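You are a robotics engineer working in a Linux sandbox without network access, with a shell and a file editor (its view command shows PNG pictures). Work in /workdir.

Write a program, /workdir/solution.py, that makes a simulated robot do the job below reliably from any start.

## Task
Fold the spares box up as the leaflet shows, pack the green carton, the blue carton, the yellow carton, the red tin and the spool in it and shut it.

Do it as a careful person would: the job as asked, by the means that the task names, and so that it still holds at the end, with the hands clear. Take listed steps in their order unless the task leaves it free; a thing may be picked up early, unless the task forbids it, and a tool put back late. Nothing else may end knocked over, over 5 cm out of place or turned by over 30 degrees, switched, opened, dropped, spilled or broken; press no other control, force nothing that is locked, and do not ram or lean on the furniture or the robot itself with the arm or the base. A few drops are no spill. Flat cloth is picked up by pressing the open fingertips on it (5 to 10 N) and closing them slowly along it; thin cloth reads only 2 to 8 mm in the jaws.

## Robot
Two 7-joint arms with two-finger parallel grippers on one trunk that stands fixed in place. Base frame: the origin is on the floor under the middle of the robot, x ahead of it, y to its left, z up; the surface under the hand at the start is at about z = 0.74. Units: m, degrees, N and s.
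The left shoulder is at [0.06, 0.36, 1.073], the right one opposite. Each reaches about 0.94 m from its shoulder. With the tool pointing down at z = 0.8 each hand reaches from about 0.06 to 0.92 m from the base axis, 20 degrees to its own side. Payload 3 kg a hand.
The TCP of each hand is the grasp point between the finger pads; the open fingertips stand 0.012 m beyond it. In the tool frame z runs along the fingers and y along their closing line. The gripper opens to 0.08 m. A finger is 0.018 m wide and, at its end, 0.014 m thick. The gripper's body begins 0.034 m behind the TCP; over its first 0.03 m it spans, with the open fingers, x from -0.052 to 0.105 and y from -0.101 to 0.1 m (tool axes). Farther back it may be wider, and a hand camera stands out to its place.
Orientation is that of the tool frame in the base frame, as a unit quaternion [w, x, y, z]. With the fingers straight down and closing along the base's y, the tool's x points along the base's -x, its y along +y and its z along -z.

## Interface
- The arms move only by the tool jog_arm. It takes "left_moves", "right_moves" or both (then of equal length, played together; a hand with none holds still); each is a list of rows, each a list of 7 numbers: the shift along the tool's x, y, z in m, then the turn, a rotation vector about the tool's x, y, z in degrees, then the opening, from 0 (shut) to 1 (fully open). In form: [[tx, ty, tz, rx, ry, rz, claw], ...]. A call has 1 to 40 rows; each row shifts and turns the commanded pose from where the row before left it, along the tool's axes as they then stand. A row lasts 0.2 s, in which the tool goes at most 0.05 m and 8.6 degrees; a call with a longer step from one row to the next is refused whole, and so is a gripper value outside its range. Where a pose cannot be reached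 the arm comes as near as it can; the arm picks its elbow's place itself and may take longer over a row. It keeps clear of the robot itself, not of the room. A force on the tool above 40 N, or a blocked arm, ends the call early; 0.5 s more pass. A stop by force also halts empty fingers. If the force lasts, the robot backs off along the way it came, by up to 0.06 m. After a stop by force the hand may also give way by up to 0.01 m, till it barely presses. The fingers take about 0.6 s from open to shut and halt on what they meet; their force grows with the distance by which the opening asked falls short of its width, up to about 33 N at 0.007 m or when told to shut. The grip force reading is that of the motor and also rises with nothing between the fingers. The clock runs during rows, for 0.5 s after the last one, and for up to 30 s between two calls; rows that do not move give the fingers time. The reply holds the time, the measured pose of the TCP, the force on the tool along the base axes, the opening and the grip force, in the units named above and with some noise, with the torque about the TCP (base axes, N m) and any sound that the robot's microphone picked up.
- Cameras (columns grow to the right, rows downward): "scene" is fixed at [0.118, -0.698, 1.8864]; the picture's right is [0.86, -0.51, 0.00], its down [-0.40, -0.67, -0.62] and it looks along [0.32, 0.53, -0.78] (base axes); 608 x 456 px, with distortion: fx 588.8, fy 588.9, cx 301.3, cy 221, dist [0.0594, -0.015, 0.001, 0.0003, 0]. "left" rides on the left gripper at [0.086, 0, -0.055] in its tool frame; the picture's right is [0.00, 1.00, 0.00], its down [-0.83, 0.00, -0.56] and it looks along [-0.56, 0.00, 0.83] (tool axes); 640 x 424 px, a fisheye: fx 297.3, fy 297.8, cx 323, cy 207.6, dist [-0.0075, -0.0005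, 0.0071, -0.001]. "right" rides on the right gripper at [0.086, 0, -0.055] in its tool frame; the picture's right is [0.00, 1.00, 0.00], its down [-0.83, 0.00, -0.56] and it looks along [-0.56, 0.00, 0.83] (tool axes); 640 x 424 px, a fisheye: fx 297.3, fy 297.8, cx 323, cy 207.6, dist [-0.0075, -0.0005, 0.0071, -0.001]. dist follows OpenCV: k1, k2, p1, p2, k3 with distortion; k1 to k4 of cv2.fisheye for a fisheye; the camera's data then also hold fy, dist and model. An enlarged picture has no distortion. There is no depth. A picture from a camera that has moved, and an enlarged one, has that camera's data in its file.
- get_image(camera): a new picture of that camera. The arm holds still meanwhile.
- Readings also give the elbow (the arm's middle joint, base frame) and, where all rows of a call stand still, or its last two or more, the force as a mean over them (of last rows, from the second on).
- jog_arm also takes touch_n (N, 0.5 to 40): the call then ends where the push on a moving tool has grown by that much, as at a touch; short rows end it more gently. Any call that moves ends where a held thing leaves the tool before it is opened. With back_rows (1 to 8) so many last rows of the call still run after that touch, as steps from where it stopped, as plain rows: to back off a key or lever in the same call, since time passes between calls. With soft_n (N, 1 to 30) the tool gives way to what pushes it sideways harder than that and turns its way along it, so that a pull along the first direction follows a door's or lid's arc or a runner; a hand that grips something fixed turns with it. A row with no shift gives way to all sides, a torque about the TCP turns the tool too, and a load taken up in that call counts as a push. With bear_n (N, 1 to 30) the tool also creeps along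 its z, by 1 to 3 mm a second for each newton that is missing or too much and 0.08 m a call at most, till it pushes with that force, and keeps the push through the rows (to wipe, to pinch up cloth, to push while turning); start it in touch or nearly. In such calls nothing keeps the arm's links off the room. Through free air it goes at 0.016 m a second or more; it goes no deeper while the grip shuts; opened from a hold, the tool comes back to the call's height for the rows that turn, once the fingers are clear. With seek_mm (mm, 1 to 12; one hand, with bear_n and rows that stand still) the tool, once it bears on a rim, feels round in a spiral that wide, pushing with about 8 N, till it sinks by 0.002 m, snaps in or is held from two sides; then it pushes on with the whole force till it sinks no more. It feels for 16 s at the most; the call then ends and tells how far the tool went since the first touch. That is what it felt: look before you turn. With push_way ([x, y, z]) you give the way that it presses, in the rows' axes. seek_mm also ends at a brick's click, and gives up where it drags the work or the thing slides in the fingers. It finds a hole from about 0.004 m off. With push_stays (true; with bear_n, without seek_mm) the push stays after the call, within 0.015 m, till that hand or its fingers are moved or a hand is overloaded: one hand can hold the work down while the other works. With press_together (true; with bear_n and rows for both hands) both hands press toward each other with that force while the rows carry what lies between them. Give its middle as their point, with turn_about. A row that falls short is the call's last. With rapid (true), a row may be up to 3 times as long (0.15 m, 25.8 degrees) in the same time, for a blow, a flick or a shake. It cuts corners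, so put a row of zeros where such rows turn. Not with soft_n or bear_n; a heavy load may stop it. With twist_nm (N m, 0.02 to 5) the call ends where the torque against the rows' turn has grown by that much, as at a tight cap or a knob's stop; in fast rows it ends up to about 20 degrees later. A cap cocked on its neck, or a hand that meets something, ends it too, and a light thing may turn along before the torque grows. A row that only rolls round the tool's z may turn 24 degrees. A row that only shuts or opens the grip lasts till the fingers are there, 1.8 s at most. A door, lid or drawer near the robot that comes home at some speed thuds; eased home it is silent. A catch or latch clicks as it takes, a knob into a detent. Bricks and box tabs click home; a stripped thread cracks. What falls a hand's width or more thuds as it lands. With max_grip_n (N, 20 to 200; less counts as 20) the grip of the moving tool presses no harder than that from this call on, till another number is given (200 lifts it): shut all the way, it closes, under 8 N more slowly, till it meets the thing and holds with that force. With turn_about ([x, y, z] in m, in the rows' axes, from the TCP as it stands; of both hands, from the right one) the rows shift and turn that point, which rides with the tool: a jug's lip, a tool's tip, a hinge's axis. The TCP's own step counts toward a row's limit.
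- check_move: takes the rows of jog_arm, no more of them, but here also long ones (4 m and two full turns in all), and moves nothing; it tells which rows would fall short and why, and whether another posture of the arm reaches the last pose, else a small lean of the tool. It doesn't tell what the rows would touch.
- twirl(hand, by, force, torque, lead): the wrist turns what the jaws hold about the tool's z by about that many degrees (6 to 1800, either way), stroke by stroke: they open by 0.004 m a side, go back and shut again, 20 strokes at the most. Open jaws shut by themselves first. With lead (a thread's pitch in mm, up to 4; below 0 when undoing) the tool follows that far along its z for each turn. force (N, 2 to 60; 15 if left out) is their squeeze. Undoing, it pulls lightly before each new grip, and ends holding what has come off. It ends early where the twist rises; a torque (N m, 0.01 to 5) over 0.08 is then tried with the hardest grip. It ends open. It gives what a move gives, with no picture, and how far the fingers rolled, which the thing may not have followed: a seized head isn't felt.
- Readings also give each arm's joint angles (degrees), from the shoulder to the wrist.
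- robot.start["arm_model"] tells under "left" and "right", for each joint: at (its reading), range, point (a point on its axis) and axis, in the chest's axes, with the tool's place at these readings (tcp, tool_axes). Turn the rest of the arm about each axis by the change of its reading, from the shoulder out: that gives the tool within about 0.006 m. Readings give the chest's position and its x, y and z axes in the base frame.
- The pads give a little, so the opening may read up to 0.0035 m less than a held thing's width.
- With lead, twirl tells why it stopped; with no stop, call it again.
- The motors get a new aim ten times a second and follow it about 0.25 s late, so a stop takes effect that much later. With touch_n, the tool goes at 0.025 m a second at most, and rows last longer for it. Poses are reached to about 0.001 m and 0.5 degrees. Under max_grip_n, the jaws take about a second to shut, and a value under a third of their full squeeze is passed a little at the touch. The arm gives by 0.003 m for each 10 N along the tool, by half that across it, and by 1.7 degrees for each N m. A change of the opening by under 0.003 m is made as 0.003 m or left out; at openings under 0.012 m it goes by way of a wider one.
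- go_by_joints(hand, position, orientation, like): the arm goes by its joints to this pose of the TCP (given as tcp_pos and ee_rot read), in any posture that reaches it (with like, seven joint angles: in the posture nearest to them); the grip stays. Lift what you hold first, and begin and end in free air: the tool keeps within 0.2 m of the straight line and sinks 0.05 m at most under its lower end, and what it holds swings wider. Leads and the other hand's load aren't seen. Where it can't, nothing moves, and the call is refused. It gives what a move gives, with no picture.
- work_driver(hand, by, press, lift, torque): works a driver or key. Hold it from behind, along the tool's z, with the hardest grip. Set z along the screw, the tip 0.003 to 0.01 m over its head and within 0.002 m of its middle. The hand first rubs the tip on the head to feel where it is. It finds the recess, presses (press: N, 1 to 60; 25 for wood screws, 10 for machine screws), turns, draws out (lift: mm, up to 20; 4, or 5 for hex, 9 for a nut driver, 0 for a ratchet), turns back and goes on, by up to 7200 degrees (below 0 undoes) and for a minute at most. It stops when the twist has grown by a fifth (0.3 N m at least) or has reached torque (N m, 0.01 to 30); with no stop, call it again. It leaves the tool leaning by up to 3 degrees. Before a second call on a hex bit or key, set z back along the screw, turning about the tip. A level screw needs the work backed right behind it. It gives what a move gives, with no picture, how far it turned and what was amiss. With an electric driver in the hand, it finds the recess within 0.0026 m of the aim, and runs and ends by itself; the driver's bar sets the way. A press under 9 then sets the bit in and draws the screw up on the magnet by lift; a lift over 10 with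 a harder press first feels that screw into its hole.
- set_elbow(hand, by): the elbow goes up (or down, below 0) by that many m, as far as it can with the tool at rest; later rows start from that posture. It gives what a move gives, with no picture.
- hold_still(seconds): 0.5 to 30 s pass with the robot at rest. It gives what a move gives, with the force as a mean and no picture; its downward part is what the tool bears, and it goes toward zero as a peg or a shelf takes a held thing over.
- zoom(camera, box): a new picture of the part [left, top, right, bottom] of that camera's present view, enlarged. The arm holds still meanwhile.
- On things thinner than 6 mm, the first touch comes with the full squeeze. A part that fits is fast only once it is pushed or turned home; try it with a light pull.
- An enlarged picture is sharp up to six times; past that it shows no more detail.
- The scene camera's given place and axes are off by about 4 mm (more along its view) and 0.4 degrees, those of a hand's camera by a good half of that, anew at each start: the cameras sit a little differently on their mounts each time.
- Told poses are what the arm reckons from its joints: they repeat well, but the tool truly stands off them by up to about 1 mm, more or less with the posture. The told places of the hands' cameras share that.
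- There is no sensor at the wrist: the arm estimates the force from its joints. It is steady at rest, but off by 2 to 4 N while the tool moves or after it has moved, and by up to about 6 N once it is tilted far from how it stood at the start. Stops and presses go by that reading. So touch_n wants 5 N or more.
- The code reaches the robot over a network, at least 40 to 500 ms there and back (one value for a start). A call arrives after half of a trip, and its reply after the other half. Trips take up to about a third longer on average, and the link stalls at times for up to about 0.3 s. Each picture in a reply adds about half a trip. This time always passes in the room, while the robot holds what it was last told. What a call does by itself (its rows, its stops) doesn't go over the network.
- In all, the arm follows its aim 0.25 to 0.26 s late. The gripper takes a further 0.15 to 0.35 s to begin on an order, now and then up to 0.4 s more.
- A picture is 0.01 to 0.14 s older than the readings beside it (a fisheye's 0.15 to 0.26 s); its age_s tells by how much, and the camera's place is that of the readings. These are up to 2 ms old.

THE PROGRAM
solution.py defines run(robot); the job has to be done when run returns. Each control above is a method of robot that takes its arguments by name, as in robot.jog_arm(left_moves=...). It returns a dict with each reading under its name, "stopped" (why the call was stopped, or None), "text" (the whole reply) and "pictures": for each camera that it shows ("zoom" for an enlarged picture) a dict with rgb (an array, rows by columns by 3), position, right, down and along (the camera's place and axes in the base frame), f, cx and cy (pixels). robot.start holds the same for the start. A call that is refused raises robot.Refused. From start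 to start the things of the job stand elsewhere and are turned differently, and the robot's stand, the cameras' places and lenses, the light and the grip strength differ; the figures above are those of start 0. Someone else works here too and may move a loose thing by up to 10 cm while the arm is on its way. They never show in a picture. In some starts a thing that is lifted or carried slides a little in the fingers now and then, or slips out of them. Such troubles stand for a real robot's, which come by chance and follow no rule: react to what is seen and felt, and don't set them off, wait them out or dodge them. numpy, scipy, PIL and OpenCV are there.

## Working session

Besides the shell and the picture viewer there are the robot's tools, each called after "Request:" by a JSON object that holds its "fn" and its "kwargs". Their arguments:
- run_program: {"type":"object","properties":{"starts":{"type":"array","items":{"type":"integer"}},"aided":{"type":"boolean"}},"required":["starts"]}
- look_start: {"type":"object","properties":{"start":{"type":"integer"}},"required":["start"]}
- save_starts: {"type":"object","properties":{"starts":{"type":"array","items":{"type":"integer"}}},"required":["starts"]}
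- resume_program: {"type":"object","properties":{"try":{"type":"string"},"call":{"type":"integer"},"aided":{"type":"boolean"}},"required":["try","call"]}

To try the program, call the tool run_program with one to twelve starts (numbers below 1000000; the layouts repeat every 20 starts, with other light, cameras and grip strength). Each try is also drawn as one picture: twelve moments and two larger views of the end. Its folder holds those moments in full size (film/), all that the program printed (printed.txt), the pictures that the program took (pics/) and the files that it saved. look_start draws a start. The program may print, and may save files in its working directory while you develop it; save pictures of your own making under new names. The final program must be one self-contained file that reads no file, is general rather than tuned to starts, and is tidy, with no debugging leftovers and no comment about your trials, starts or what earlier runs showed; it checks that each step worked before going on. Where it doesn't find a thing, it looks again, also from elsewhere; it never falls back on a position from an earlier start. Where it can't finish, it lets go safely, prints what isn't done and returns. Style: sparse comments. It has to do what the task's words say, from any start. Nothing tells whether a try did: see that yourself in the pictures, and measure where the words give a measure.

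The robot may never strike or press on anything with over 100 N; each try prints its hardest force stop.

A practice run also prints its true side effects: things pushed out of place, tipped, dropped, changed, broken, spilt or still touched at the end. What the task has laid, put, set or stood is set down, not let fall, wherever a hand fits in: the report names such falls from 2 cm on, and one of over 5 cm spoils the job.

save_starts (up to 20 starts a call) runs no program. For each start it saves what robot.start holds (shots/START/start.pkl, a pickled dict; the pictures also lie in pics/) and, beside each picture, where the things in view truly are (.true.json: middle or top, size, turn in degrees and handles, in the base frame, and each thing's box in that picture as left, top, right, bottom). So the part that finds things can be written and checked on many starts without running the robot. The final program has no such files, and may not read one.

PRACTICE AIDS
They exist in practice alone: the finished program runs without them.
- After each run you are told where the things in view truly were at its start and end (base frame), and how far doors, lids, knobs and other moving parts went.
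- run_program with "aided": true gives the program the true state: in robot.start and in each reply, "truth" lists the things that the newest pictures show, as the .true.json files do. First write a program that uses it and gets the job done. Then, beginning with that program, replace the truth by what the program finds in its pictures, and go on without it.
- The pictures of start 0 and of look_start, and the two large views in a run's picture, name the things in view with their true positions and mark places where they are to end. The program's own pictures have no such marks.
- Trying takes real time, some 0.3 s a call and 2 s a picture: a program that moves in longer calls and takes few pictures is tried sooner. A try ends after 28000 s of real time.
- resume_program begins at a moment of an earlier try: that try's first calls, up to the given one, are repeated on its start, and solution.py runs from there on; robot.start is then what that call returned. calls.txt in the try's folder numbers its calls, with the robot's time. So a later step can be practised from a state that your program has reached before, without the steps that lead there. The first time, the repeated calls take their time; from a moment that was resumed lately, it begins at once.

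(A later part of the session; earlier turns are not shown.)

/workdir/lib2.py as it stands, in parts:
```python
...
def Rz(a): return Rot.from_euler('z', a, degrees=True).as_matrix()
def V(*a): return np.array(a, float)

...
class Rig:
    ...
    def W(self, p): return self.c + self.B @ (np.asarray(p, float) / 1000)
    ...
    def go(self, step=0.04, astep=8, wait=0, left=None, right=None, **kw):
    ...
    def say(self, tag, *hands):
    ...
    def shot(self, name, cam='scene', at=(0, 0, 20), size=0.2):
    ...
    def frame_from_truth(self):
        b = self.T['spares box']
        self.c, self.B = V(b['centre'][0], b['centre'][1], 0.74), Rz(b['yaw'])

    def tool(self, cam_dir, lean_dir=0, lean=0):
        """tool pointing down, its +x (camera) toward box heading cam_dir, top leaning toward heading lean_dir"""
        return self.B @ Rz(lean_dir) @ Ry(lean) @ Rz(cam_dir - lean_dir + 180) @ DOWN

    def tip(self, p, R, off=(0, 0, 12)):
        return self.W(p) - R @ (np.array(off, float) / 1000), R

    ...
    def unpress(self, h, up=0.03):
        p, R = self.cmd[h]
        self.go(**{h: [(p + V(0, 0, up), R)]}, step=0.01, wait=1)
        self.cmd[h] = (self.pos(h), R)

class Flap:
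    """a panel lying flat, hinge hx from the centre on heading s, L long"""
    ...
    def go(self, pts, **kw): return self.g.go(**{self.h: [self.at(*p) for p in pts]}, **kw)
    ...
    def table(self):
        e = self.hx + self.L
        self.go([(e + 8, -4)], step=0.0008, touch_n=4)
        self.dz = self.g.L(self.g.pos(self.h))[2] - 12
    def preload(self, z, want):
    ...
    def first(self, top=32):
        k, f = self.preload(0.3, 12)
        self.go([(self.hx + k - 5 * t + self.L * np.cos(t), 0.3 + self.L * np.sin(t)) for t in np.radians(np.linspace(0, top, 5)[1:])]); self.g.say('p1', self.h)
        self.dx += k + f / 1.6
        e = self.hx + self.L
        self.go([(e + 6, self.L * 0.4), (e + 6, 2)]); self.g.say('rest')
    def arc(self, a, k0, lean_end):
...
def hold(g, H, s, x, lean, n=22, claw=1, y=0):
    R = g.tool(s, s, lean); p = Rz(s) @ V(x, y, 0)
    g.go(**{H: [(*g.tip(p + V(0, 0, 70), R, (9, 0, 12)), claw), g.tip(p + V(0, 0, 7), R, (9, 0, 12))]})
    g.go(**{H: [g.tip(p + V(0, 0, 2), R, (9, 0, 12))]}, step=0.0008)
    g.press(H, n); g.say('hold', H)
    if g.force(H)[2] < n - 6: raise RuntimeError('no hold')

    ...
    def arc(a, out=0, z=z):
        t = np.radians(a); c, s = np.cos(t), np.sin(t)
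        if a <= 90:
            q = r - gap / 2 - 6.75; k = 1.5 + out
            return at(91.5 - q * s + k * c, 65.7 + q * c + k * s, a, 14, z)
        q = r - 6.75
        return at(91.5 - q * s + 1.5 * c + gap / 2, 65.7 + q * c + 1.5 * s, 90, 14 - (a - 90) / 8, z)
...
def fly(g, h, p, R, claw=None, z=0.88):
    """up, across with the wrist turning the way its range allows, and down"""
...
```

Request:
{"fn": "resume_program", "kwargs": {"try": "034_start8", "call": 223, "aided": true}}

```text
start 8: the program ran to its end; ended at 377 s after 8 calls; force stops 0; side effects: spares lid is still touched; picture: runs/035_start8/film.png
truly, at the start (base frame, m): spares box middle [0.547, 0.023, 0.741], turned -160.0 degrees; green carton middle [0.585, 0.343, 0.757], turned -111.0 degrees; spares box inside top [0.547, 0.021, 0.743], turned -160.0 degrees; blue carton middle [0.51, 0.372, 0.757], turned -111.0 degrees; yellow carton middle [0.44, 0.4, 0.756], turned -111.0 degrees; red tin middle [0.521, -0.39, 0.755], turned 104.0 degrees; spool middle [0.618, -0.365, 0.756], turned 104.0 degrees; grey spares tray middle [0.515, 0.371, 0.747], turned -111.0 degrees; spares box inner wall middle [0.5, 0.155, 0.741], turned to -0.0 degrees (shut 90.0, open 0.0); spares box wall top middle [0.508, 0.132, 0.741], turned to -0.0 degrees (shut 90.0, open 0.0); spares box lid flap middle [0.633, -0.22, 0.741], turned to 0.0 degrees (shut 90.0, open 0.0); spares box front wall middle [0.516, 0.108, 0.741], turned to -0.0 degrees (shut 90.0, open 0.0); spares box lid middle [0.606, -0.143, 0.741], turned to -0.0 degrees (shut 90.0, open 0.0); spares box right front ear middle [0.409, 0.073, 0.741], turned to -0.0 degrees (shut 90.0, open 0.0); spares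 box right lid wing middle [0.51, -0.18, 0.741], turned to 0.0 degrees (shut 90.0, open 0.0); spares box left front ear middle [0.622, 0.148, 0.741], turned to -0.0 degrees (shut 90.0, open 0.0)
truly, at the end (base frame, m): spares box middle [0.535, 0.069, 0.742], turned 155.0 degrees; green carton middle [0.585, 0.343, 0.757], turned -111.0 degrees; spares box inside top [0.534, 0.068, 0.743], turned 155.0 degrees; blue carton middle [0.51, 0.372, 0.757], turned -111.0 degrees; yellow carton middle [0.44, 0.4, 0.756], turned -111.0 degrees; red tin middle [0.521, -0.39, 0.755], turned 104.0 degrees; spool middle [0.618, -0.365, 0.756], turned 104.0 degrees; spares box lid middle [0.46, -0.09, 0.741], turned to 0.1 degrees (shut 90.0, open 0.0); spares box lid flap middle [0.426, -0.164, 0.744], turned to 10.2 degrees (shut 90.0, open 0.0); spares box back wall middle [0.496, -0.013, 0.741], turned to -0.1 degrees (shut 90.0, open 0.0); spares box left lid wing middle [0.543, -0.132, 0.757], turned to 71.9 degrees (shut 90.0, open 0.0); spares box right lid wing middle [0.376, -0.054, 0.757], turned to 72.2 degrees (shut 90.0, open 0.0); spares box right back ear middle [0.444, 0.036, 0.763], turned to 83.0 degrees (shut 90.0, open 0.0); spares box left back ear middle [0.567, -0.021, 0.763], turned to 84.0 degrees (shut 90.0, open 0.0); spares box left side middle [0.618, 0.031, 0.763], turned to 89.0 degrees (shut 90.0, open 0.0); spares box right side middle [0.451, 0.108, 0.763], turned to 89.1 degrees (shut 90.0, open 0.0)
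truly, parts that move: spares box inner wall turns from 90 (shut) to 0 (open) degrees: -0 at the start, -0 to 90.8 on the way, 90 at the end; spares box wall top turns from 90 (shut) to 0 (open) degrees: -0 at the start, -0 to 89.8 on the way, 89 at the end; spares box lid flap turns from 90 (shut) to 0 (open) degrees: 0 at the start, 0 to 31.7 on the way, 10.2 at the end; spares box front wall turns from 90 (shut) to 0 (open) degrees: -0 at the start, -0 to 89.4 on the way, 89.3 at the end; spares box lid turns from 90 (shut) to 0 (open) degrees: -0 at the start, -0 to 0.1 on the way, 0.1 at the end; spares box right front ear turns from 90 (shut) to 0 (open) degrees: -0 at the start, -0 to -0 on the way, -0 at the end; spares box right lid wing turns from 90 (shut) to 0 (open) degrees: 0 at the start, 0 to 142.1 on the way, 72.2 at the end; spares box left front ear turns from 90 (shut) to 0 (open) degrees: -0 at the start, -0 to -0 on the way, -0 at the end
dz 1.1000000000000014
z 2.5 t=369 | r [-0.2, 291.0, 15.6] e[-0.2, -0.0, 0.0] F[-0.8, -0.4, -1.8] | Lw=72 Rw=72 Rbe=83 Lbe=84 Ls=89 Rs=89 box[0, 1, 1] y155 t0
  preload 1 -5.0 11.3
pre t=374 | r [-0.3, 283.2, 14.6] e[-0.3, 5.2, -1.0] F[0.8, 11.8, 0.1] | Lw=72 Rw=72 Rbe=83 Lbe=84 Ls=89 Rs=89 box[0, 0, 2] y155 t0
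p1 t=376 | r [-0.4, 276.1, 33.1] e[-0.4, 6.1, -0.5] F[-2.2, 17.7, 3.2] | fl=32 Lw=72 Rw=72 Rbe=83 Lbe=84 Ls=89 Rs=89 box[-2, -1, 2] y155 t0
rest t=377 | fl=10 Lw=72 Rw=72 Rbe=83 Lbe=84 Ls=89 Rs=89 box[-2, -1, 2] y155 t0
```

```bash
cd /workdir
cat > exp_h.py <<'E'
def run(robot):
    g = Rig(robot); g.frame_from_truth()
    P, H = 'right', 'left'
    f = Flap(g, P, 90, 240, 34); f.dz = 1.1
    k, _ = f.preload(2, 7); f.dx += k + 4
    f.go([f.arc(a, 4, 25) for a in range(18, 73, 9)], step=0.008); g.say('72', P)
    f.go([(285, 25, 10)]); g.unpress(H)
    hold(g, H, -90, -118, 18)
    f.go([f.arc(a, 4, 25) for a in range(45, 136, 9)], step=0.008); g.say(135, P)
    for a in (145, 155, 165):
        f.go([f.arc(a, 4, 25)], step=0.008); g.say(a, P)
    f.go([f.arc(a, 4, 25) for a in (130, 110, 90, 70)] + [(275, 70, 20)], step=0.015, wait=1); g.say('rest')
    g.unpress(H, 0.08)
    fly(g, P, *g.tip((0, 180, 130), g.tool(90))) if 0 else fly(g, P, *g.tip((-250, 300, 200), g.tool(90)))
    g.shot('w4', at=(0, 150, 20)); g.say('end')
E
cat lib2.py exp_h.py > solution.py; tail -1 runs/035_start8/calls.txt
```

```text
231 376.6 s jog_arm
```

Request:
{"fn": "resume_program", "kwargs": {"try": "035_start8", "call": 231, "aided": true}}

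```text
start 8: the program ran to its end; ended at 405 s after 17 calls; force stops 0; side effects: none; picture: runs/036_start8/film.png
truly, at the start (base frame, m): spares box middle [0.547, 0.023, 0.741], turned -160.0 degrees; green carton middle [0.585, 0.343, 0.757], turned -111.0 degrees; spares box inside top [0.547, 0.021, 0.743], turned -160.0 degrees; blue carton middle [0.51, 0.372, 0.757], turned -111.0 degrees; yellow carton middle [0.44, 0.4, 0.756], turned -111.0 degrees; red tin middle [0.521, -0.39, 0.755], turned 104.0 degrees; spool middle [0.618, -0.365, 0.756], turned 104.0 degrees; grey spares tray middle [0.515, 0.371, 0.747], turned -111.0 degrees; spares box inner wall middle [0.5, 0.155, 0.741], turned to -0.0 degrees (shut 90.0, open 0.0); spares box wall top middle [0.508, 0.132, 0.741], turned to -0.0 degrees (shut 90.0, open 0.0); spares box lid flap middle [0.633, -0.22, 0.741], turned to 0.0 degrees (shut 90.0, open 0.0); spares box front wall middle [0.516, 0.108, 0.741], turned to -0.0 degrees (shut 90.0, open 0.0); spares box lid middle [0.606, -0.143, 0.741], turned to -0.0 degrees (shut 90.0, open 0.0); spares box right front ear middle [0.409, 0.073, 0.741], turned to -0.0 degrees (shut 90.0, open 0.0); spares box right lid wing middle [0.51, -0.18, 0.741], turned to 0.0 degrees (shut 90.0, open 0.0); spares box left front ear middle [0.622, 0.148, 0.741], turned to -0.0 degrees (shut 90.0, open 0.0)
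truly, at the end (base frame, m): spares box middle [0.536, 0.07, 0.742], turned 155.0 degrees; green carton middle [0.585, 0.343, 0.757], turned -111.0 degrees; spares box inside top [0.536, 0.069, 0.743], turned 155.0 degrees; red tin middle [0.521, -0.39, 0.755], turned 104.0 degrees; spool middle [0.618, -0.365, 0.756], turned 104.0 degrees; spares box back wall middle [0.498, -0.012, 0.742], turned to -0.1 degrees (shut 90.0, open 0.0); spares box lid middle [0.461, -0.089, 0.742], turned to 0.1 degrees (shut 90.0, open 0.0); spares box right back ear middle [0.446, 0.037, 0.763], turned to 83.0 degrees (shut 90.0, open 0.0); spares box left back ear middle [0.568, -0.02, 0.763], turned to 83.9 degrees (shut 90.0, open 0.0); spares box right lid wing middle [0.377, -0.052, 0.757], turned to 72.2 degrees (shut 90.0, open 0.0); spares box left lid wing middle [0.543, -0.131, 0.757], turned to 71.9 degrees (shut 90.0, open 0.0); spares box lid flap middle [0.433, -0.149, 0.759], turned to 81.0 degrees (shut 90.0, open 0.0); spares box left side middle [0.619, 0.031, 0.763], turned to 89.0 degrees (shut 90.0, open 0.0); spares box right side middle [0.453, 0.11, 0.763], turned to 89.0 degrees (shut 90.0, open 0.0); spares box wall top middle [0.564, 0.13, 0.785], turned to 89.0 degrees (shut 90.0, open 0.0); spares box inner wall middle [0.563, 0.127, 0.764], turned to 90.0 degrees (shut 90.0, open 0.0)
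truly, parts that move: spares box inner wall turns from 90 (shut) to 0 (open) degrees: -0 at the start, -0 to 90 on the way, 90 at the end; spares box wall top turns from 90 (shut) to 0 (open) degrees: -0 at the start, -0 to 89 on the way, 89 at the end; spares box lid flap turns from 90 (shut) to 0 (open) degrees: 0 at the start, 0 to 155.5 on the way, 81 at the end; spares box front wall turns from 90 (shut) to 0 (open) degrees: -0 at the start, -0 to -0 on the way, -0 at the end; spares box lid turns from 90 (shut) to 0 (open) degrees: -0 at the start, -0 to 0.2 on the way, 0.1 at the end; spares box right front ear turns from 90 (shut) to 0 (open) degrees: -0 at the start, -0 to -0 on the way, -0 at the end; spares box right lid wing turns from 90 (shut) to 0 (open) degrees: 0 at the start, 0 to 72.2 on the way, 72.2 at the end; spares box left front ear turns from 90 (shut) to 0 (open) degrees: -0 at the start, -0 to -0 on the way, -0 at the end
  preload 0 -4 8.0
72 t=382 | r [-0.1, 263.4, 38.1] e[-0.1, 3.5, 2.0] F[0.5, 11.9, 11.5] | fl=68 Lw=72 Rw=72 Rbe=83 Lbe=84 Ls=89 iw=90 wt=89 box[0, 0, 2] y155 t0
hold t=391 | l [-0.4, 123.0, 18.0] e[0.0, 0.0, 0.0] F[4.0, -0.8, 19.8] | fl=31 Lbe=84 Rbe=83 Lw=72 Rw=72 Ls=89 iw=90 wt=89 box[1, 0, 2] y155 t0
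135 t=394 | r [-1.5, 234.4, 29.1] e[-1.5, -0.6, 0.1] F[-1.2, 4.3, 4.4] | fl=131 Lbe=84 Rbe=83 Lw=72 Rw=72 Ls=89 iw=90 wt=89 box[-1, -3, 2] y155 t0
145 t=395 | r [-1.5, 231.7, 26.0] e[-1.5, 0.3, -0.1] F[0.0, 4.4, 3.8] | fl=141 Lbe=84 Rbe=83 Lw=72 Rw=72 Ls=89 iw=90 wt=89 box[-1, -3, 2] y155 t0
155 t=396 | r [-1.6, 228.5, 22.1] e[-1.6, 0.2, -0.4] F[-0.7, 4.4, 4.6] | fl=153 Lbe=84 Rbe=83 Lw=72 Rw=72 Ls=89 iw=90 wt=89 box[-1, -3, 2] y155 t0
165 t=397 | r [-1.6, 228.0, 21.0] e[-1.6, 1.3, -0.3] F[0.6, 6.2, 7.3] | fl=156 Lbe=84 Rbe=83 Lw=72 Rw=72 Ls=89 iw=90 wt=89 box[-1, -3, 2] y155 t0
rest t=399 | fl=81 Lbe=84 Rbe=83 Lw=72 Rw=72 Ls=89 iw=90 wt=89 box[-1, -3, 2] y155 t0
end t=405 | Rbe=83 Lbe=84 Rw=72 Lw=72 fl=81 Ls=89 Rs=89 box[0, -1, 2] y155 t0
```

View /workdir/runs/036_start8/w4.png

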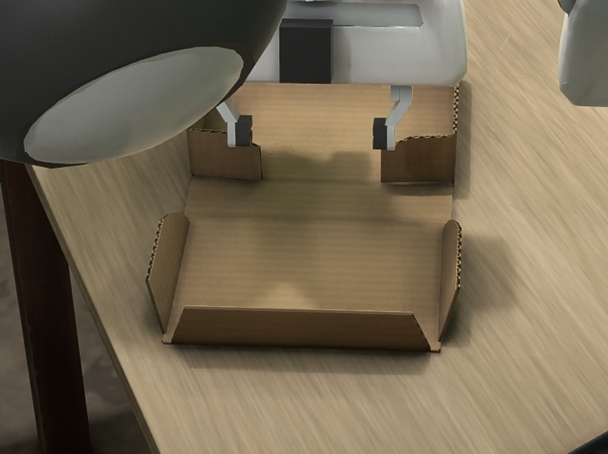

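```bash
cd /workdir; tail -1 runs/036_start8/calls.txt
```

```text
248 405.3 s zoom
```

```bash
cd /workdir
cat > exp_h.py <<'E'
def flatten(g, f, zs):
    def at(a):
        t = np.radians(a); r = f.L - 7
        return f.hx + r * np.cos(t) + 1.5 * np.sin(t), 1.5 + r * np.sin(t) - 1.5 * np.cos(t), np.interp(a, [120, 165], [15, 0])
    f.go([at(a) for a in (70, 85, 100, 115, 130, 145, 160, 170)], step=0.008); g.say(170, f.h)
    x = at(170)[0]
    for z in zs:
        f.go([(x, z, 0)], step=0.001, wait=2); g.say('z%d' % z, f.h)
    f.go([at(a) for a in (160, 140, 120, 100, 80, 65)], step=0.012); g.say('rest')

def run(robot):
    g = Rig(robot); g.frame_from_truth()
    P, H = 'right', 'left'
    f = Flap(g, P, 90, 240, 34); f.dz = 1.1
    fly(g, P, *f.at(255, 27, 15), 1)
    hold(g, H, -90, -100, 18)
    flatten(g, f, (5, 3))
    flatten(g, f, (5, 1, -1))
    f.go([(255, 80, 15)]); g.unpress(H, 0.08)
    g.frame_from_truth()
    for P, H, s in (('left', 'right', 0), ('right', 'left', 180)):
        y = 188 if s == 0 else -188
        f = Flap(g, P, s, 86.5, 34.3, y); f.dz = 1.1
        fly(g, H, *g.tip(Rz(s) @ V(-70, y, 100), g.tool(s + 180, s + 180, 22)), 0.35)
        fly(g, P, *f.at(104, 27, 15), 0.35)
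        hold(g, H, s + 180, 45, 15, 22, claw=0.35, y=-y)
        flatten(g, f, (5, 3))
        f.go([(104, 80, 15)]); g.unpress(H, 0.08)
    g.say('end')
E
cat lib2.py exp_h.py > solution.py
```

```text
(no output)
```

Request:
{"fn": "resume_program", "kwargs": {"try": "036_start8", "call": 248, "aided": true}}

```text
start 8: the program crashed; ended at 437 s after 18 calls; force stops 1, the hardest at 40 N; side effects: none; picture: runs/037_start8/film.png
truly, at the start (base frame, m): spares box middle [0.547, 0.023, 0.741], turned -160.0 degrees; green carton middle [0.585, 0.343, 0.757], turned -111.0 degrees; spares box inside top [0.547, 0.021, 0.743], turned -160.0 degrees; blue carton middle [0.51, 0.372, 0.757], turned -111.0 degrees; yellow carton middle [0.44, 0.4, 0.756], turned -111.0 degrees; red tin middle [0.521, -0.39, 0.755], turned 104.0 degrees; spool middle [0.618, -0.365, 0.756], turned 104.0 degrees; grey spares tray middle [0.515, 0.371, 0.747], turned -111.0 degrees; spares box inner wall middle [0.5, 0.155, 0.741], turned to -0.0 degrees (shut 90.0, open 0.0); spares box wall top middle [0.508, 0.132, 0.741], turned to -0.0 degrees (shut 90.0, open 0.0); spares box lid flap middle [0.633, -0.22, 0.741], turned to 0.0 degrees (shut 90.0, open 0.0); spares box front wall middle [0.516, 0.108, 0.741], turned to -0.0 degrees (shut 90.0, open 0.0); spares box lid middle [0.606, -0.143, 0.741], turned to -0.0 degrees (shut 90.0, open 0.0); spares box right front ear middle [0.409, 0.073, 0.741], turned to -0.0 degrees (shut 90.0, open 0.0); spares box right lid wing middle [0.51, -0.18, 0.741], turned to 0.0 degrees (shut 90.0, open 0.0); spares box left front ear middle [0.622, 0.148, 0.741], turned to -0.0 degrees (shut 90.0, open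 0.0)
truly, at the end (base frame, m): spares box middle [0.536, 0.07, 0.742], turned 155.0 degrees; green carton middle [0.585, 0.343, 0.757], turned -111.0 degrees; spares box inside top [0.536, 0.069, 0.743], turned 155.0 degrees; blue carton middle [0.51, 0.372, 0.757], turned -111.0 degrees; yellow carton middle [0.44, 0.4, 0.756], turned -111.0 degrees; red tin middle [0.521, -0.39, 0.755], turned 104.0 degrees; spool middle [0.618, -0.365, 0.756], turned 104.0 degrees; spares box back wall middle [0.498, -0.012, 0.742], turned to -0.0 degrees (shut 90.0, open 0.0); spares box right back ear middle [0.446, 0.037, 0.763], turned to 83.0 degrees (shut 90.0, open 0.0); spares box left back ear middle [0.569, -0.02, 0.763], turned to 83.9 degrees (shut 90.0, open 0.0); spares box left lid wing middle [0.544, -0.131, 0.757], turned to 71.9 degrees (shut 90.0, open 0.0); spares box lid middle [0.461, -0.089, 0.742], turned to 0.0 degrees (shut 90.0, open 0.0); spares box right lid wing middle [0.377, -0.053, 0.757], turned to 72.2 degrees (shut 90.0, open 0.0); spares box lid flap middle [0.436, -0.144, 0.758], turned to 102.5 degrees (shut 90.0, open 0.0); spares box right side middle [0.453, 0.109, 0.763], turned to 89.0 degrees (shut 90.0, open 0.0); spares box left side middle [0.62, 0.031, 0.763], turned to 89.0 degrees (shut 90.0, open 0.0)
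truly, parts that move: spares box inner wall turns from 90 (shut) to 0 (open) degrees: -0 at the start, -0 to 90 on the way, 90 at the end; spares box wall top turns from 90 (shut) to 0 (open) degrees: -0 at the start, -0 to 89 on the way, 89 at the end; spares box lid flap turns from 90 (shut) to 0 (open) degrees: 0 at the start, 0 to 172 on the way, 102.5 at the end; spares box front wall turns from 90 (shut) to 0 (open) degrees: -0 at the start, -0 to -0 on the way, -0 at the end; spares box lid turns from 90 (shut) to 0 (open) degrees: -0 at the start, -0 to 0.2 on the way, 0 at the end; spares box right front ear turns from 90 (shut) to 0 (open) degrees: -0 at the start, -0 to -0 on the way, -0 at the end; spares box right lid wing turns from 90 (shut) to 0 (open) degrees: 0 at the start, 0 to 72.2 on the way, 72.2 at the end; spares box left front ear turns from 90 (shut) to 0 (open) degrees: -0 at the start, -0 to -0 on the way, -0 at the end
-2.4, 20.2] | fl=81 Lbe=84 Rbe=83 Lw=72 Rw=72 Ls=89 Rs=89 iw=90 wt=89 box[0, 0, 1] y155 t0
170 t=415 | r [-0.1, 222.1, 22.8] e[-0.1, -0.6, 2.0] F[-2.6, 1.3, 3.2] | fl=165 Lbe=84 Rbe=83 Lw=72 Rw=72 Ls=89 Rs=89 iw=90 wt=89 box[0, 0, 1] y155 t0
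z5 t=417 | r [-0.1, 221.4, 20.5] e[-0.1, -1.3, 2.4] F[-1.6, 1.8, 2.3] | fl=170 Lbe=84 Rbe=83 Lw=72 Rw=72 Ls=89 Rs=89 iw=90 wt=89 box[0, 0, 1] y155 t0
z3 t=418 | r [-0.1, 221.2, 19.4] e[-0.1, -1.5, 3.3] F[-1.0, 0.9, 6.7] | fl=172 Lbe=84 Rbe=83 Lw=72 Rw=72 Ls=89 Rs=89 iw=90 wt=89 box[0, 0, 1] y155 t0
rest t=420 | fl=98 Lbe=84 Rbe=83 Lw=72 Rw=72 Ls=89 Rs=89 iw=90 wt=89 box[0, 0, 1] y155 t0
170 t=422 | r [0.3, 222.0, 21.5] e[0.3, -0.6, 0.7] F[-2.1, 2.4, 1.4] | fl=168 Lbe=84 Rbe=83 Rw=72 Lw=72 Ls=89 Rs=89 iw=90 wt=89 box[0, 0, 1] y155 t0
z5 t=424 | r [0.3, 221.5, 19.9] e[0.3, -1.2, 1.8] F[-1.5, 0.6, 2.6] | fl=171 Lbe=84 Rbe=83 Rw=72 Lw=72 Ls=89 Rs=89 iw=90 wt=89 box[0, 0, 1] y155 t0
z1 t=426 | r [0.5, 221.7, 19.4] e[0.5, -1.0, 5.3] F[-1.4, 4.2, 14.1] | fl=172 Lbe=84 Rbe=83 Rw=72 Lw=72 Ls=89 Rs=89 iw=90 wt=89 box[-1, 0, 1] y155 t0
z-1 t=428 | r [0.4, 221.6, 19.3] e[0.4, -1.0, 7.2] F[-0.8, 5.8, 20.4] | fl=172 Lbe=84 Rbe=83 Rw=72 Lw=72 Ls=89 Rs=89 iw=90 wt=89 box[-1, 0, 1] y155 t0
rest t=430 | fl=102 Lbe=84 Rbe=83 Lw=72 Rw=72 Ls=89 Rs=89 iw=90 wt=89 box[-1, 0, 1] y155 t0
STOPPED t=437 | l [0.6, 100.2, 85.8] e[0.7, -5.0, -3.5] F[-0.8, 0.6, -0.9] | r [-77.5, 189.6, 129.2] e[-3.0, 1.6, 18.1] F[-1.2, 0.7, -1.1] | Rbe=83 Lbe=84 Lw=72 Rw=72 fl=102 Rs=89 Ls=89 wt=89 iw=90 box[0, 0, 2] y155 t0 STOP stopped in row 15 (right hand): the force on the tool passed its limit at 40 N (the readings are from after the stop); the commanded pose is now the measured one
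Traceback (most recent call last):
  File "solution.py", line 244, in run
    fly(g, H, *g.tip(Rz(s) @ V(-70, y, 100), g.tool(s + 180, s + 180, 22)), 0.35)
    ~~~^^^^^^^^^^^^^^^^^^^^^^^^^^^^^^^^^^^^^^^^^^^^^^^^^^^^^^^^^^^^^^^^^^^^^^^^^^
  File "solution.py", line 220, in fly
    g.go(**{h: path + [(p, R)]})
    ~~~~^^^^^^^^^^^^^^^^^^^^^^^^
  File "solution.py", line 83, in go
    self.say('STOPPED', 'left', 'right'); self.shot('stop'); raise RuntimeError('stop')
                                                             ^^^^^^^^^^^^^^^^^^^^^^^^^^
RuntimeError: stop
```

```bash
cd /workdir
python3 - <<'E'
s=open('exp_h.py').read()
open('lib2.py','a').write('\n'+s[:s.index('def run')])
E
cat > exp_h.py <<'E'
def run(robot):
    g = Rig(robot); g.frame_from_truth()
    fly(g, 'left', *g.tip((0, -50, 130), g.tool(-90)))
    fly(g, 'right', *g.tip((-120, 188, 130), g.tool(180, 180, 15)), 0.35)
    for P, H, s in (('left', 'right', 0), ('right', 'left', 180)):
        y = 188 if s == 0 else -188
        f = Flap(g, P, s, 86.5, 34.3, y); f.dz = 1.1
        fly(g, P, *f.at(104, 27, 15), 0.35)
        hold(g, H, s + 180, 60, 20, 22, claw=0.35, y=-y)
        flatten(g, f, ())
        f.go([(104, 80, 15)]); g.unpress(H, 0.08)
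    fly(g, 'left', *g.tip((150, 60, 130), g.tool(-30)))
    fly(g, 'left', *g.tip((0, -30, 130), g.tool(-90)))
    g.shot('w4', at=(0, 150, 20)); g.say('end')
E
cat lib2.py exp_h.py > solution.py; tail -4 runs/037_start8/calls.txt
```

```text
263 433.3 s jog_arm
264 437.1 s jog_arm
265 437.2 s get_image
266 437.4 s zoom
```

Request:
{"fn": "resume_program", "kwargs": {"try": "037_start8", "call": 264, "aided": true}}

```text
start 8: the program crashed; ended at 438 s after 3 calls; force stops 2, the hardest at 40 N; side effects: none; picture: runs/038_start8/film.png
truly, at the start (base frame, m): spares box middle [0.547, 0.023, 0.741], turned -160.0 degrees; green carton middle [0.585, 0.343, 0.757], turned -111.0 degrees; spares box inside top [0.547, 0.021, 0.743], turned -160.0 degrees; blue carton middle [0.51, 0.372, 0.757], turned -111.0 degrees; yellow carton middle [0.44, 0.4, 0.756], turned -111.0 degrees; red tin middle [0.521, -0.39, 0.755], turned 104.0 degrees; spool middle [0.618, -0.365, 0.756], turned 104.0 degrees; grey spares tray middle [0.515, 0.371, 0.747], turned -111.0 degrees; spares box inner wall middle [0.5, 0.155, 0.741], turned to -0.0 degrees (shut 90.0, open 0.0); spares box wall top middle [0.508, 0.132, 0.741], turned to -0.0 degrees (shut 90.0, open 0.0); spares box lid flap middle [0.633, -0.22, 0.741], turned to 0.0 degrees (shut 90.0, open 0.0); spares box front wall middle [0.516, 0.108, 0.741], turned to -0.0 degrees (shut 90.0, open 0.0); spares box lid middle [0.606, -0.143, 0.741], turned to -0.0 degrees (shut 90.0, open 0.0); spares box right front ear middle [0.409, 0.073, 0.741], turned to -0.0 degrees (shut 90.0, open 0.0); spares box right lid wing middle [0.51, -0.18, 0.741], turned to 0.0 degrees (shut 90.0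, open 0.0); spares box left front ear middle [0.622, 0.148, 0.741], turned to -0.0 degrees (shut 90.0, open 0.0)
truly, at the end (base frame, m): spares box middle [0.536, 0.07, 0.742], turned 155.0 degrees; green carton middle [0.585, 0.343, 0.757], turned -111.0 degrees; spares box inside top [0.536, 0.069, 0.743], turned 155.0 degrees; blue carton middle [0.51, 0.372, 0.757], turned -111.0 degrees; yellow carton middle [0.44, 0.4, 0.756], turned -111.0 degrees; red tin middle [0.521, -0.39, 0.755], turned 104.0 degrees; spool middle [0.618, -0.365, 0.756], turned 104.0 degrees; spares box back wall middle [0.498, -0.012, 0.742], turned to -0.0 degrees (shut 90.0, open 0.0); spares box right back ear middle [0.446, 0.037, 0.763], turned to 83.0 degrees (shut 90.0, open 0.0); spares box left back ear middle [0.569, -0.02, 0.763], turned to 83.9 degrees (shut 90.0, open 0.0); spares box left lid wing middle [0.544, -0.131, 0.757], turned to 71.9 degrees (shut 90.0, open 0.0); spares box lid middle [0.461, -0.089, 0.742], turned to 0.0 degrees (shut 90.0, open 0.0); spares box lid flap middle [0.436, -0.144, 0.758], turned to 102.5 degrees (shut 90.0, open 0.0); spares box right lid wing middle [0.377, -0.053, 0.757], turned to 72.2 degrees (shut 90.0, open 0.0); spares box right side middle [0.453, 0.109, 0.763], turned to 89.0 degrees (shut 90.0, open 0.0); spares box left side middle [0.62, 0.031, 0.763], turned to 89.0 degrees (shut 90.0, open 0.0)
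truly, parts that move: spares box inner wall turns from 90 (shut) to 0 (open) degrees: -0 at the start, -0 to 90 on the way, 90 at the end; spares box wall top turns from 90 (shut) to 0 (open) degrees: -0 at the start, -0 to 89 on the way, 89 at the end; spares box lid flap turns from 90 (shut) to 0 (open) degrees: 0 at the start, 0 to 172 on the way, 102.5 at the end; spares box front wall turns from 90 (shut) to 0 (open) degrees: -0 at the start, -0 to -0 on the way, -0 at the end; spares box lid turns from 90 (shut) to 0 (open) degrees: -0 at the start, -0 to 0.1 on the way, 0 at the end; spares box right front ear turns from 90 (shut) to 0 (open) degrees: -0 at the start, -0 to -0 on the way, -0 at the end; spares box right lid wing turns from 90 (shut) to 0 (open) degrees: 0 at the start, 0 to 72.2 on the way, 72.2 at the end; spares box left front ear turns from 90 (shut) to 0 (open) degrees: -0 at the start, -0 to -0 on the way, -0 at the end
STOPPED t=438 | l [1.0, 97.4, 104.7] e[1.0, 147.4, -37.3] F[1.1, -0.2, 1.1] | r [-75.8, 189.7, 129.9] e[1.4, -0.2, 0.8] F[0.5, 0.3, -1.1] | Rbe=83 Lbe=84 Lw=72 fl=102 Rw=72 Rs=89 Ls=89 wt=89 iw=90 box[0, 0, 2] y155 t0 STOP stopped in row 3 (right hand): the force on the tool passed its limit at 40 N (the readings are from after the stop); the commanded pose is now the measured one
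Traceback (most recent call last):
  File "solution.py", line 234, in run
    fly(g, 'left', *g.tip((0, -50, 130), g.tool(-90)))
    ~~~^^^^^^^^^^^^^^^^^^^^^^^^^^^^^^^^^^^^^^^^^^^^^^^
  File "solution.py", line 220, in fly
    g.go(**{h: path + [(p, R)]})
    ~~~~^^^^^^^^^^^^^^^^^^^^^^^^
  File "solution.py", line 83, in go
    self.say('STOPPED', 'left', 'right'); self.shot('stop'); raise RuntimeError('stop')
                                                             ^^^^^^^^^^^^^^^^^^^^^^^^^^
RuntimeError: stop
```

Request:
{"fn": "resume_program", "kwargs": {"try": "037_start8", "call": 263, "aided": true}}

```text
start 8: the program ran to its end; ended at 475 s after 22 calls; force stops 0; side effects: none; picture: runs/039_start8/film.png
truly, at the start (base frame, m): spares box middle [0.547, 0.023, 0.741], turned -160.0 degrees; green carton middle [0.585, 0.343, 0.757], turned -111.0 degrees; spares box inside top [0.547, 0.021, 0.743], turned -160.0 degrees; blue carton middle [0.51, 0.372, 0.757], turned -111.0 degrees; yellow carton middle [0.44, 0.4, 0.756], turned -111.0 degrees; red tin middle [0.521, -0.39, 0.755], turned 104.0 degrees; spool middle [0.618, -0.365, 0.756], turned 104.0 degrees; grey spares tray middle [0.515, 0.371, 0.747], turned -111.0 degrees; spares box inner wall middle [0.5, 0.155, 0.741], turned to -0.0 degrees (shut 90.0, open 0.0); spares box wall top middle [0.508, 0.132, 0.741], turned to -0.0 degrees (shut 90.0, open 0.0); spares box lid flap middle [0.633, -0.22, 0.741], turned to 0.0 degrees (shut 90.0, open 0.0); spares box front wall middle [0.516, 0.108, 0.741], turned to -0.0 degrees (shut 90.0, open 0.0); spares box lid middle [0.606, -0.143, 0.741], turned to -0.0 degrees (shut 90.0, open 0.0); spares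 box right front ear middle [0.409, 0.073, 0.741], turned to -0.0 degrees (shut 90.0, open 0.0); spares box right lid wing middle [0.51, -0.18, 0.741], turned to 0.0 degrees (shut 90.0, open 0.0); spares box left front ear middle [0.622, 0.148, 0.741], turned to -0.0 degrees (shut 90.0, open 0.0)
truly, at the end (base frame, m): spares box middle [0.537, 0.07, 0.742], turned 155.0 degrees; green carton middle [0.585, 0.343, 0.757], turned -111.0 degrees; spares box inside top [0.536, 0.069, 0.743], turned 155.0 degrees; blue carton middle [0.51, 0.372, 0.757], turned -111.0 degrees; yellow carton middle [0.44, 0.4, 0.756], turned -111.0 degrees; red tin middle [0.521, -0.39, 0.755], turned 104.0 degrees; spool middle [0.618, -0.365, 0.756], turned 104.0 degrees; spares box left lid wing middle [0.54, -0.129, 0.758], turned to 85.5 degrees (shut 90.0, open 0.0); spares box wall top middle [0.565, 0.13, 0.785], turned to 89.0 degrees (shut 90.0, open 0.0); spares box inner wall middle [0.563, 0.127, 0.764], turned to 90.0 degrees (shut 90.0, open 0.0); spares box front wall middle [0.566, 0.133, 0.763], turned to 89.3 degrees (shut 90.0, open 0.0); spares box lid flap middle [0.436, -0.144, 0.758], turned to 102.5 degrees (shut 90.0, open 0.0); spares box left back ear middle [0.569, -0.02, 0.763], turned to 83.9 degrees (shut 90.0, open 0.0); spares box lid middle [0.461, -0.089, 0.741], turned to 0.1 degrees (shut 90.0, open 0.0); spares box right side middle [0.453, 0.109, 0.763], turned to 89.0 degrees (shut 90.0, open 0.0); spares box left side middle [0.62, 0.031, 0.763], turned to 89.0 degrees (shut 90.0, open 0.0)
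truly, parts that move: spares box inner wall turns from 90 (shut) to 0 (open) degrees: -0 at the start, -0 to 90 on the way, 90 at the end; spares box wall top turns from 90 (shut) to 0 (open) degrees: -0 at the start, -0 to 89 on the way, 89 at the end; spares box lid flap turns from 90 (shut) to 0 (open) degrees: 0 at the start, 0 to 172 on the way, 102.5 at the end; spares box front wall turns from 90 (shut) to 0 (open) degrees: -0 at the start, -0 to 89.3 on the way, 89.3 at the end; spares box lid turns from 90 (shut) to 0 (open) degrees: -0 at the start, -0 to 0.1 on the way, 0.1 at the end; spares box right front ear turns from 90 (shut) to 0 (open) degrees: -0 at the start, -0 to -0 on the way, -0 at the end; spares box right lid wing turns from 90 (shut) to 0 (open) degrees: 0 at the start, 0 to 167.1 on the way, 85 at the end; spares box left front ear turns from 90 (shut) to 0 (open) degrees: -0 at the start, -0 to -0 on the way, -0 at the end
hold t=448 | r [-55.3, 188.3, 17.6] e[0.0, 0.0, 0.0] F[2.8, 6.6, 20.6] | Rw=72 Lw=72 fl=102 Lbe=84 Rbe=83 Rs=89 Ls=89 iw=90 box[0, 0, 2] y155 t0
170 t=450 | l [69.8, 188.8, 22.3] e[1.0, 0.8, 1.5] F[1.3, 0.6, 3.2] | Rw=167 Lw=72 fl=102 Rbe=83 Lbe=84 Rs=89 Ls=89 iw=90 box[-1, 0, 2] y155 t0
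rest t=452 | Rw=85 Lw=72 fl=102 Lbe=84 Rbe=83 Rs=89 Ls=89 iw=90 box[-1, 0, 2] y155 t0
hold t=462 | l [56.2, 187.8, 18.0] e[0.0, 0.0, 0.0] F[3.9, -2.9, 19.8] | Lw=72 Rw=85 fl=102 Rbe=83 Lbe=84 Ls=89 Rs=89 iw=90 box[-1, 0, 2] y155 t0
170 t=465 | r [-69.6, 187.3, 22.2] e[-0.7, -0.7, 1.4] F[-3.5, -0.4, 2.0] | Lw=167 Rw=85 fl=102 Lbe=84 Rbe=83 Ls=89 Rs=89 iw=90 box[-1, 0, 2] y155 t0
rest t=466 | Lw=86 Rw=85 fl=102 Rbe=83 Lbe=84 Ls=89 Rs=89 iw=90 box[-1, 0, 2] y155 t0
end t=475 | Lw=86 wt=89 iw=90 fl=102 Lbe=84 Rs=89 Ls=89 Rbe=83 Rw=85 box[-1, 0, 2] y155 t0
```

```bash
cd /workdir
cat > exp_h.py <<'E'
def run(robot):
    g = Rig(robot); g.frame_from_truth()
    P, H = 'right', 'left'
    f = Flap(g, P, 90, 69, 172.5); f.dz = 1.1
    fly(g, P, *f.at(252, 6), 1)
    hold(g, H, -90, 35, 18, 24)
    k, F = f.preload(2.5, 7); f.dx += k + 4
    for aa in ((4, 8, 12, 16, 20), (26, 32, 38, 44, 50), (58, 66, 74, 82, 90), (96, 102)):
        pts = []
        for a in aa:
            x, z, l = f.arc(a, 4, 20); t = np.radians(a); d = np.interp(a, [0, 40, 90], [0, 5, 8])
            pts.append((x - d * np.cos(t), z - d * np.sin(t) + np.interp(a, [0, 30], [1, 0]), np.interp(a, [10, 50], [0, 22])))
        f.go(pts, step=0.02); g.say(aa[-1], P)
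        if aa[-1] in (50, 102): g.shot('l%d' % aa[-1], at=(0, 80, 80), size=0.25)
    f.go([(100, 165, 22), (160, 150, 22), (220, 130, 22), (250, 160, 22)]); g.say('rest')
    g.unpress(H, 0.08); g.shot('l9', at=(0, 80, 80), size=0.25); g.say('end')
E
cat lib2.py exp_h.py > solution.py; tail -1 runs/039_start8/calls.txt
```

```text
285 475.2 s zoom
```

Request:
{"fn": "resume_program", "kwargs": {"try": "039_start8", "call": 285, "aided": true}}

```text
start 8: the program ran to its end; ended at 502 s after 16 calls; force stops 0; side effects: none; picture: runs/040_start8/film.png
truly, at the start (base frame, m): spares box middle [0.547, 0.023, 0.741], turned -160.0 degrees; green carton middle [0.585, 0.343, 0.757], turned -111.0 degrees; spares box inside top [0.547, 0.021, 0.743], turned -160.0 degrees; blue carton middle [0.51, 0.372, 0.757], turned -111.0 degrees; yellow carton middle [0.44, 0.4, 0.756], turned -111.0 degrees; red tin middle [0.521, -0.39, 0.755], turned 104.0 degrees; spool middle [0.618, -0.365, 0.756], turned 104.0 degrees; grey spares tray middle [0.515, 0.371, 0.747], turned -111.0 degrees; spares box inner wall middle [0.5, 0.155, 0.741], turned to -0.0 degrees (shut 90.0, open 0.0); spares box wall top middle [0.508, 0.132, 0.741], turned to -0.0 degrees (shut 90.0, open 0.0); spares box lid flap middle [0.633, -0.22, 0.741], turned to 0.0 degrees (shut 90.0, open 0.0); spares box front wall middle [0.516, 0.108, 0.741], turned to -0.0 degrees (shut 90.0, open 0.0); spares box lid middle [0.606, -0.143, 0.741], turned to -0.0 degrees (shut 90.0, open 0.0); spares box right front ear middle [0.409, 0.073, 0.741], turned to -0.0 degrees (shut 90.0, open 0.0); spares box right lid wing middle [0.51, -0.18, 0.741], turned to 0.0 degrees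 (shut 90.0, open 0.0); spares box left front ear middle [0.622, 0.148, 0.741], turned to -0.0 degrees (shut 90.0, open 0.0)
truly, at the end (base frame, m): spares box middle [0.538, 0.071, 0.741], turned 155.0 degrees; green carton middle [0.585, 0.343, 0.757], turned -111.0 degrees; spares box inside top [0.538, 0.069, 0.743], turned 155.0 degrees; blue carton middle [0.51, 0.372, 0.757], turned -111.0 degrees; yellow carton middle [0.44, 0.4, 0.756], turned -111.0 degrees; red tin middle [0.521, -0.39, 0.755], turned 104.0 degrees; spool middle [0.618, -0.365, 0.756], turned 104.0 degrees; spares box wall top middle [0.567, 0.131, 0.785], turned to 89.0 degrees (shut 90.0, open 0.0); spares box inner wall middle [0.565, 0.127, 0.764], turned to 90.1 degrees (shut 90.0, open 0.0); spares box front wall middle [0.568, 0.134, 0.763], turned to 89.3 degrees (shut 90.0, open 0.0); spares box right side middle [0.455, 0.11, 0.763], turned to 89.0 degrees (shut 90.0, open 0.0); spares box left side middle [0.622, 0.032, 0.763], turned to 89.0 degrees (shut 90.0, open 0.0); spares box right back ear middle [0.448, 0.038, 0.763], turned to 83.0 degrees (shut 90.0, open 0.0); spares box left back ear middle [0.57, -0.02, 0.763], turned to 83.9 degrees (shut 90.0, open 0.0); spares box back wall middle [0.5, -0.011, 0.742], turned to 0.0 degrees (shut 90.0, open 0.0); spares box lid flap middle [0.438, -0.143, 0.758], turned to 102.5 degrees (shut 90.0, open 0.0)
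truly, parts that move: spares box inner wall turns from 90 (shut) to 0 (open) degrees: -0 at the start, -0 to 90.1 on the way, 90.1 at the end; spares box wall top turns from 90 (shut) to 0 (open) degrees: -0 at the start, -0 to 89 on the way, 89 at the end; spares box lid flap turns from 90 (shut) to 0 (open) degrees: 0 at the start, 0 to 106.4 on the way, 102.5 at the end; spares box front wall turns from 90 (shut) to 0 (open) degrees: -0 at the start, -0 to 89.3 on the way, 89.3 at the end; spares box lid turns from 90 (shut) to 0 (open) degrees: -0 at the start, -0.1 to 0.1 on the way, -0.1 at the end; spares box right front ear turns from 90 (shut) to 0 (open) degrees: -0 at the start, -0 to 89.5 on the way, 89.5 at the end; spares box right lid wing turns from 90 (shut) to 0 (open) degrees: 0 at the start, 0 to 167.1 on the way, 85 at the end; spares box left front ear turns from 90 (shut) to 0 (open) degrees: -0 at the start, -0 to 89.5 on the way, 89.5 at the end
hold t=485 | l [-1.2, -29.2, 17.9] e[0.0, 0.0, 0.0] F[7.3, 0.5, 21.7] | fl=102 iw=90 wt=89 Lfe=90 Rfe=90 Ls=89 Rs=89 Lbe=84 box[0, 0, 1] y155 t0
  preload 0 -4.0 9.6
20 t=490 | r [0.2, 235.1, 64.4] e[0.2, -0.3, 0.1] F[-1.8, 0.9, -2.2] | iw=90 wt=89 fl=106 Lfe=90 Rfe=90 Ls=89 Rs=89 Lw=86 box[-1, -2, 1] y155 t0
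50 t=492 | r [0.3, 187.2, 129.6] e[0.3, -0.1, 0.1] F[1.0, 2.1, -0.3] | iw=90 wt=89 Lfe=90 Rfe=90 Ls=89 Rs=89 Lbe=84 fl=102 Rbe=83 box[-1, -2, 1] y155 t0
90 t=495 | r [-0.1, 82.1, 166.3] e[-0.1, -0.2, 0.4] F[0.2, 1.1, 0.5] | iw=90 wt=89 Lfe=90 Rfe=90 Ls=89 Rs=89 Lbe=84 Rbe=83 box[-1, -2, 1] y155 t0
102 t=496 | r [-0.2, 49.4, 163.7] e[-0.2, -0.5, 0.9] F[0.6, 2.4, -0.5] | iw=90 wt=89 Lfe=90 Rfe=90 Ls=89 Rs=89 Lbe=84 Rbe=83 box[-1, -2, 1] y155 t0
rest t=499 | iw=90 wt=89 Lfe=90 Rfe=90 Ls=89 Rs=89 Lbe=84 Rbe=83 box[-1, -2, 1] y155 t0
end t=502 | wt=89 iw=90 fw=89 Rfe=90 Lfe=90 Rs=89 Ls=89 Rbe=83 Lbe=84 box[0, -1, 1] y155 t0
```

```bash
cd /workdir
cat > exp_h.py <<'E'
def u(a): return V(np.cos(np.radians(a)), np.sin(np.radians(a)))
def run(robot):
    g = Rig(robot); g.frame_from_truth()
    P, H = 'right', 'left'
    def pinch(a, b, c, r=24):
        p = V(69, 1.5) + 43 * u(a) + 128 * u(a + b) + r * u(a + b + c)
        return g.W((0, *p)), g.tool(180, -90, a + b + c - 90)
    fly(g, P, *pinch(0, 0, 98), 0.35)
    hold(g, H, -90, 35, 18, 24)
    g.go(right=[(*pinch(0, 0, 98), 0)], wait=2); g.say('grip %.1f' % (g.r['right_finger_gap'] * 1000), P)
    for s in ((5, 3, 97), (15, 6, 96)), ((25, 8, 95), (35, 9, 95)), ((45, 9, 95),):
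        g.go(right=[pinch(*x) for x in s], step=0.02, astep=5); g.say(s[-1], P)
    g.shot('l1', at=(0, 120, 60), size=0.25)
    g.go(right=[pinch(*x) for x in ((30, 4, 98), (18, 0, 100))], step=0.02, astep=5); g.say('back', P)
    g.go(right=[(*pinch(18, 0, 100), 0.5)], wait=2)
    g.go(right=[pinch(18, 0, 100, 70)]); g.say('rest')
    f = Flap(g, P, 90, 69, 172.5); f.dz = 1.1
    fly(g, P, *f.at(252, 22, 22), 1, z=0.9)
    for aa in ((10, 14, 18, 22), (26, 32, 38, 44, 50), (58, 66, 74, 82, 90), (96, 102)):
        pts = []
        for a in aa:
            t = np.radians(a); r = 171 - np.interp(a, [10, 40, 90], [3, 9, 16]); d = np.interp(a, [20, 68], [12, 2])
            pts.append((69 + r * np.cos(t) + d * np.sin(t), 1.5 + r * np.sin(t) - d * np.cos(t), 22))
        f.go(pts, step=0.02); g.say(aa[-1], P)
        if aa[-1] in (50, 102): g.shot('l%d' % aa[-1], at=(0, 80, 80), size=0.25)
    f.go([(100, 160, 22), (160, 130, 22), (220, 100, 22), (260, 100, 22), (260, 200, 22)]); g.say('rest')
    g.unpress(H, 0.08); g.shot('l9', at=(0, 80, 80), size=0.25); g.say('end')
E
cat lib2.py exp_h.py > solution.py
```

```text
(no output)
```

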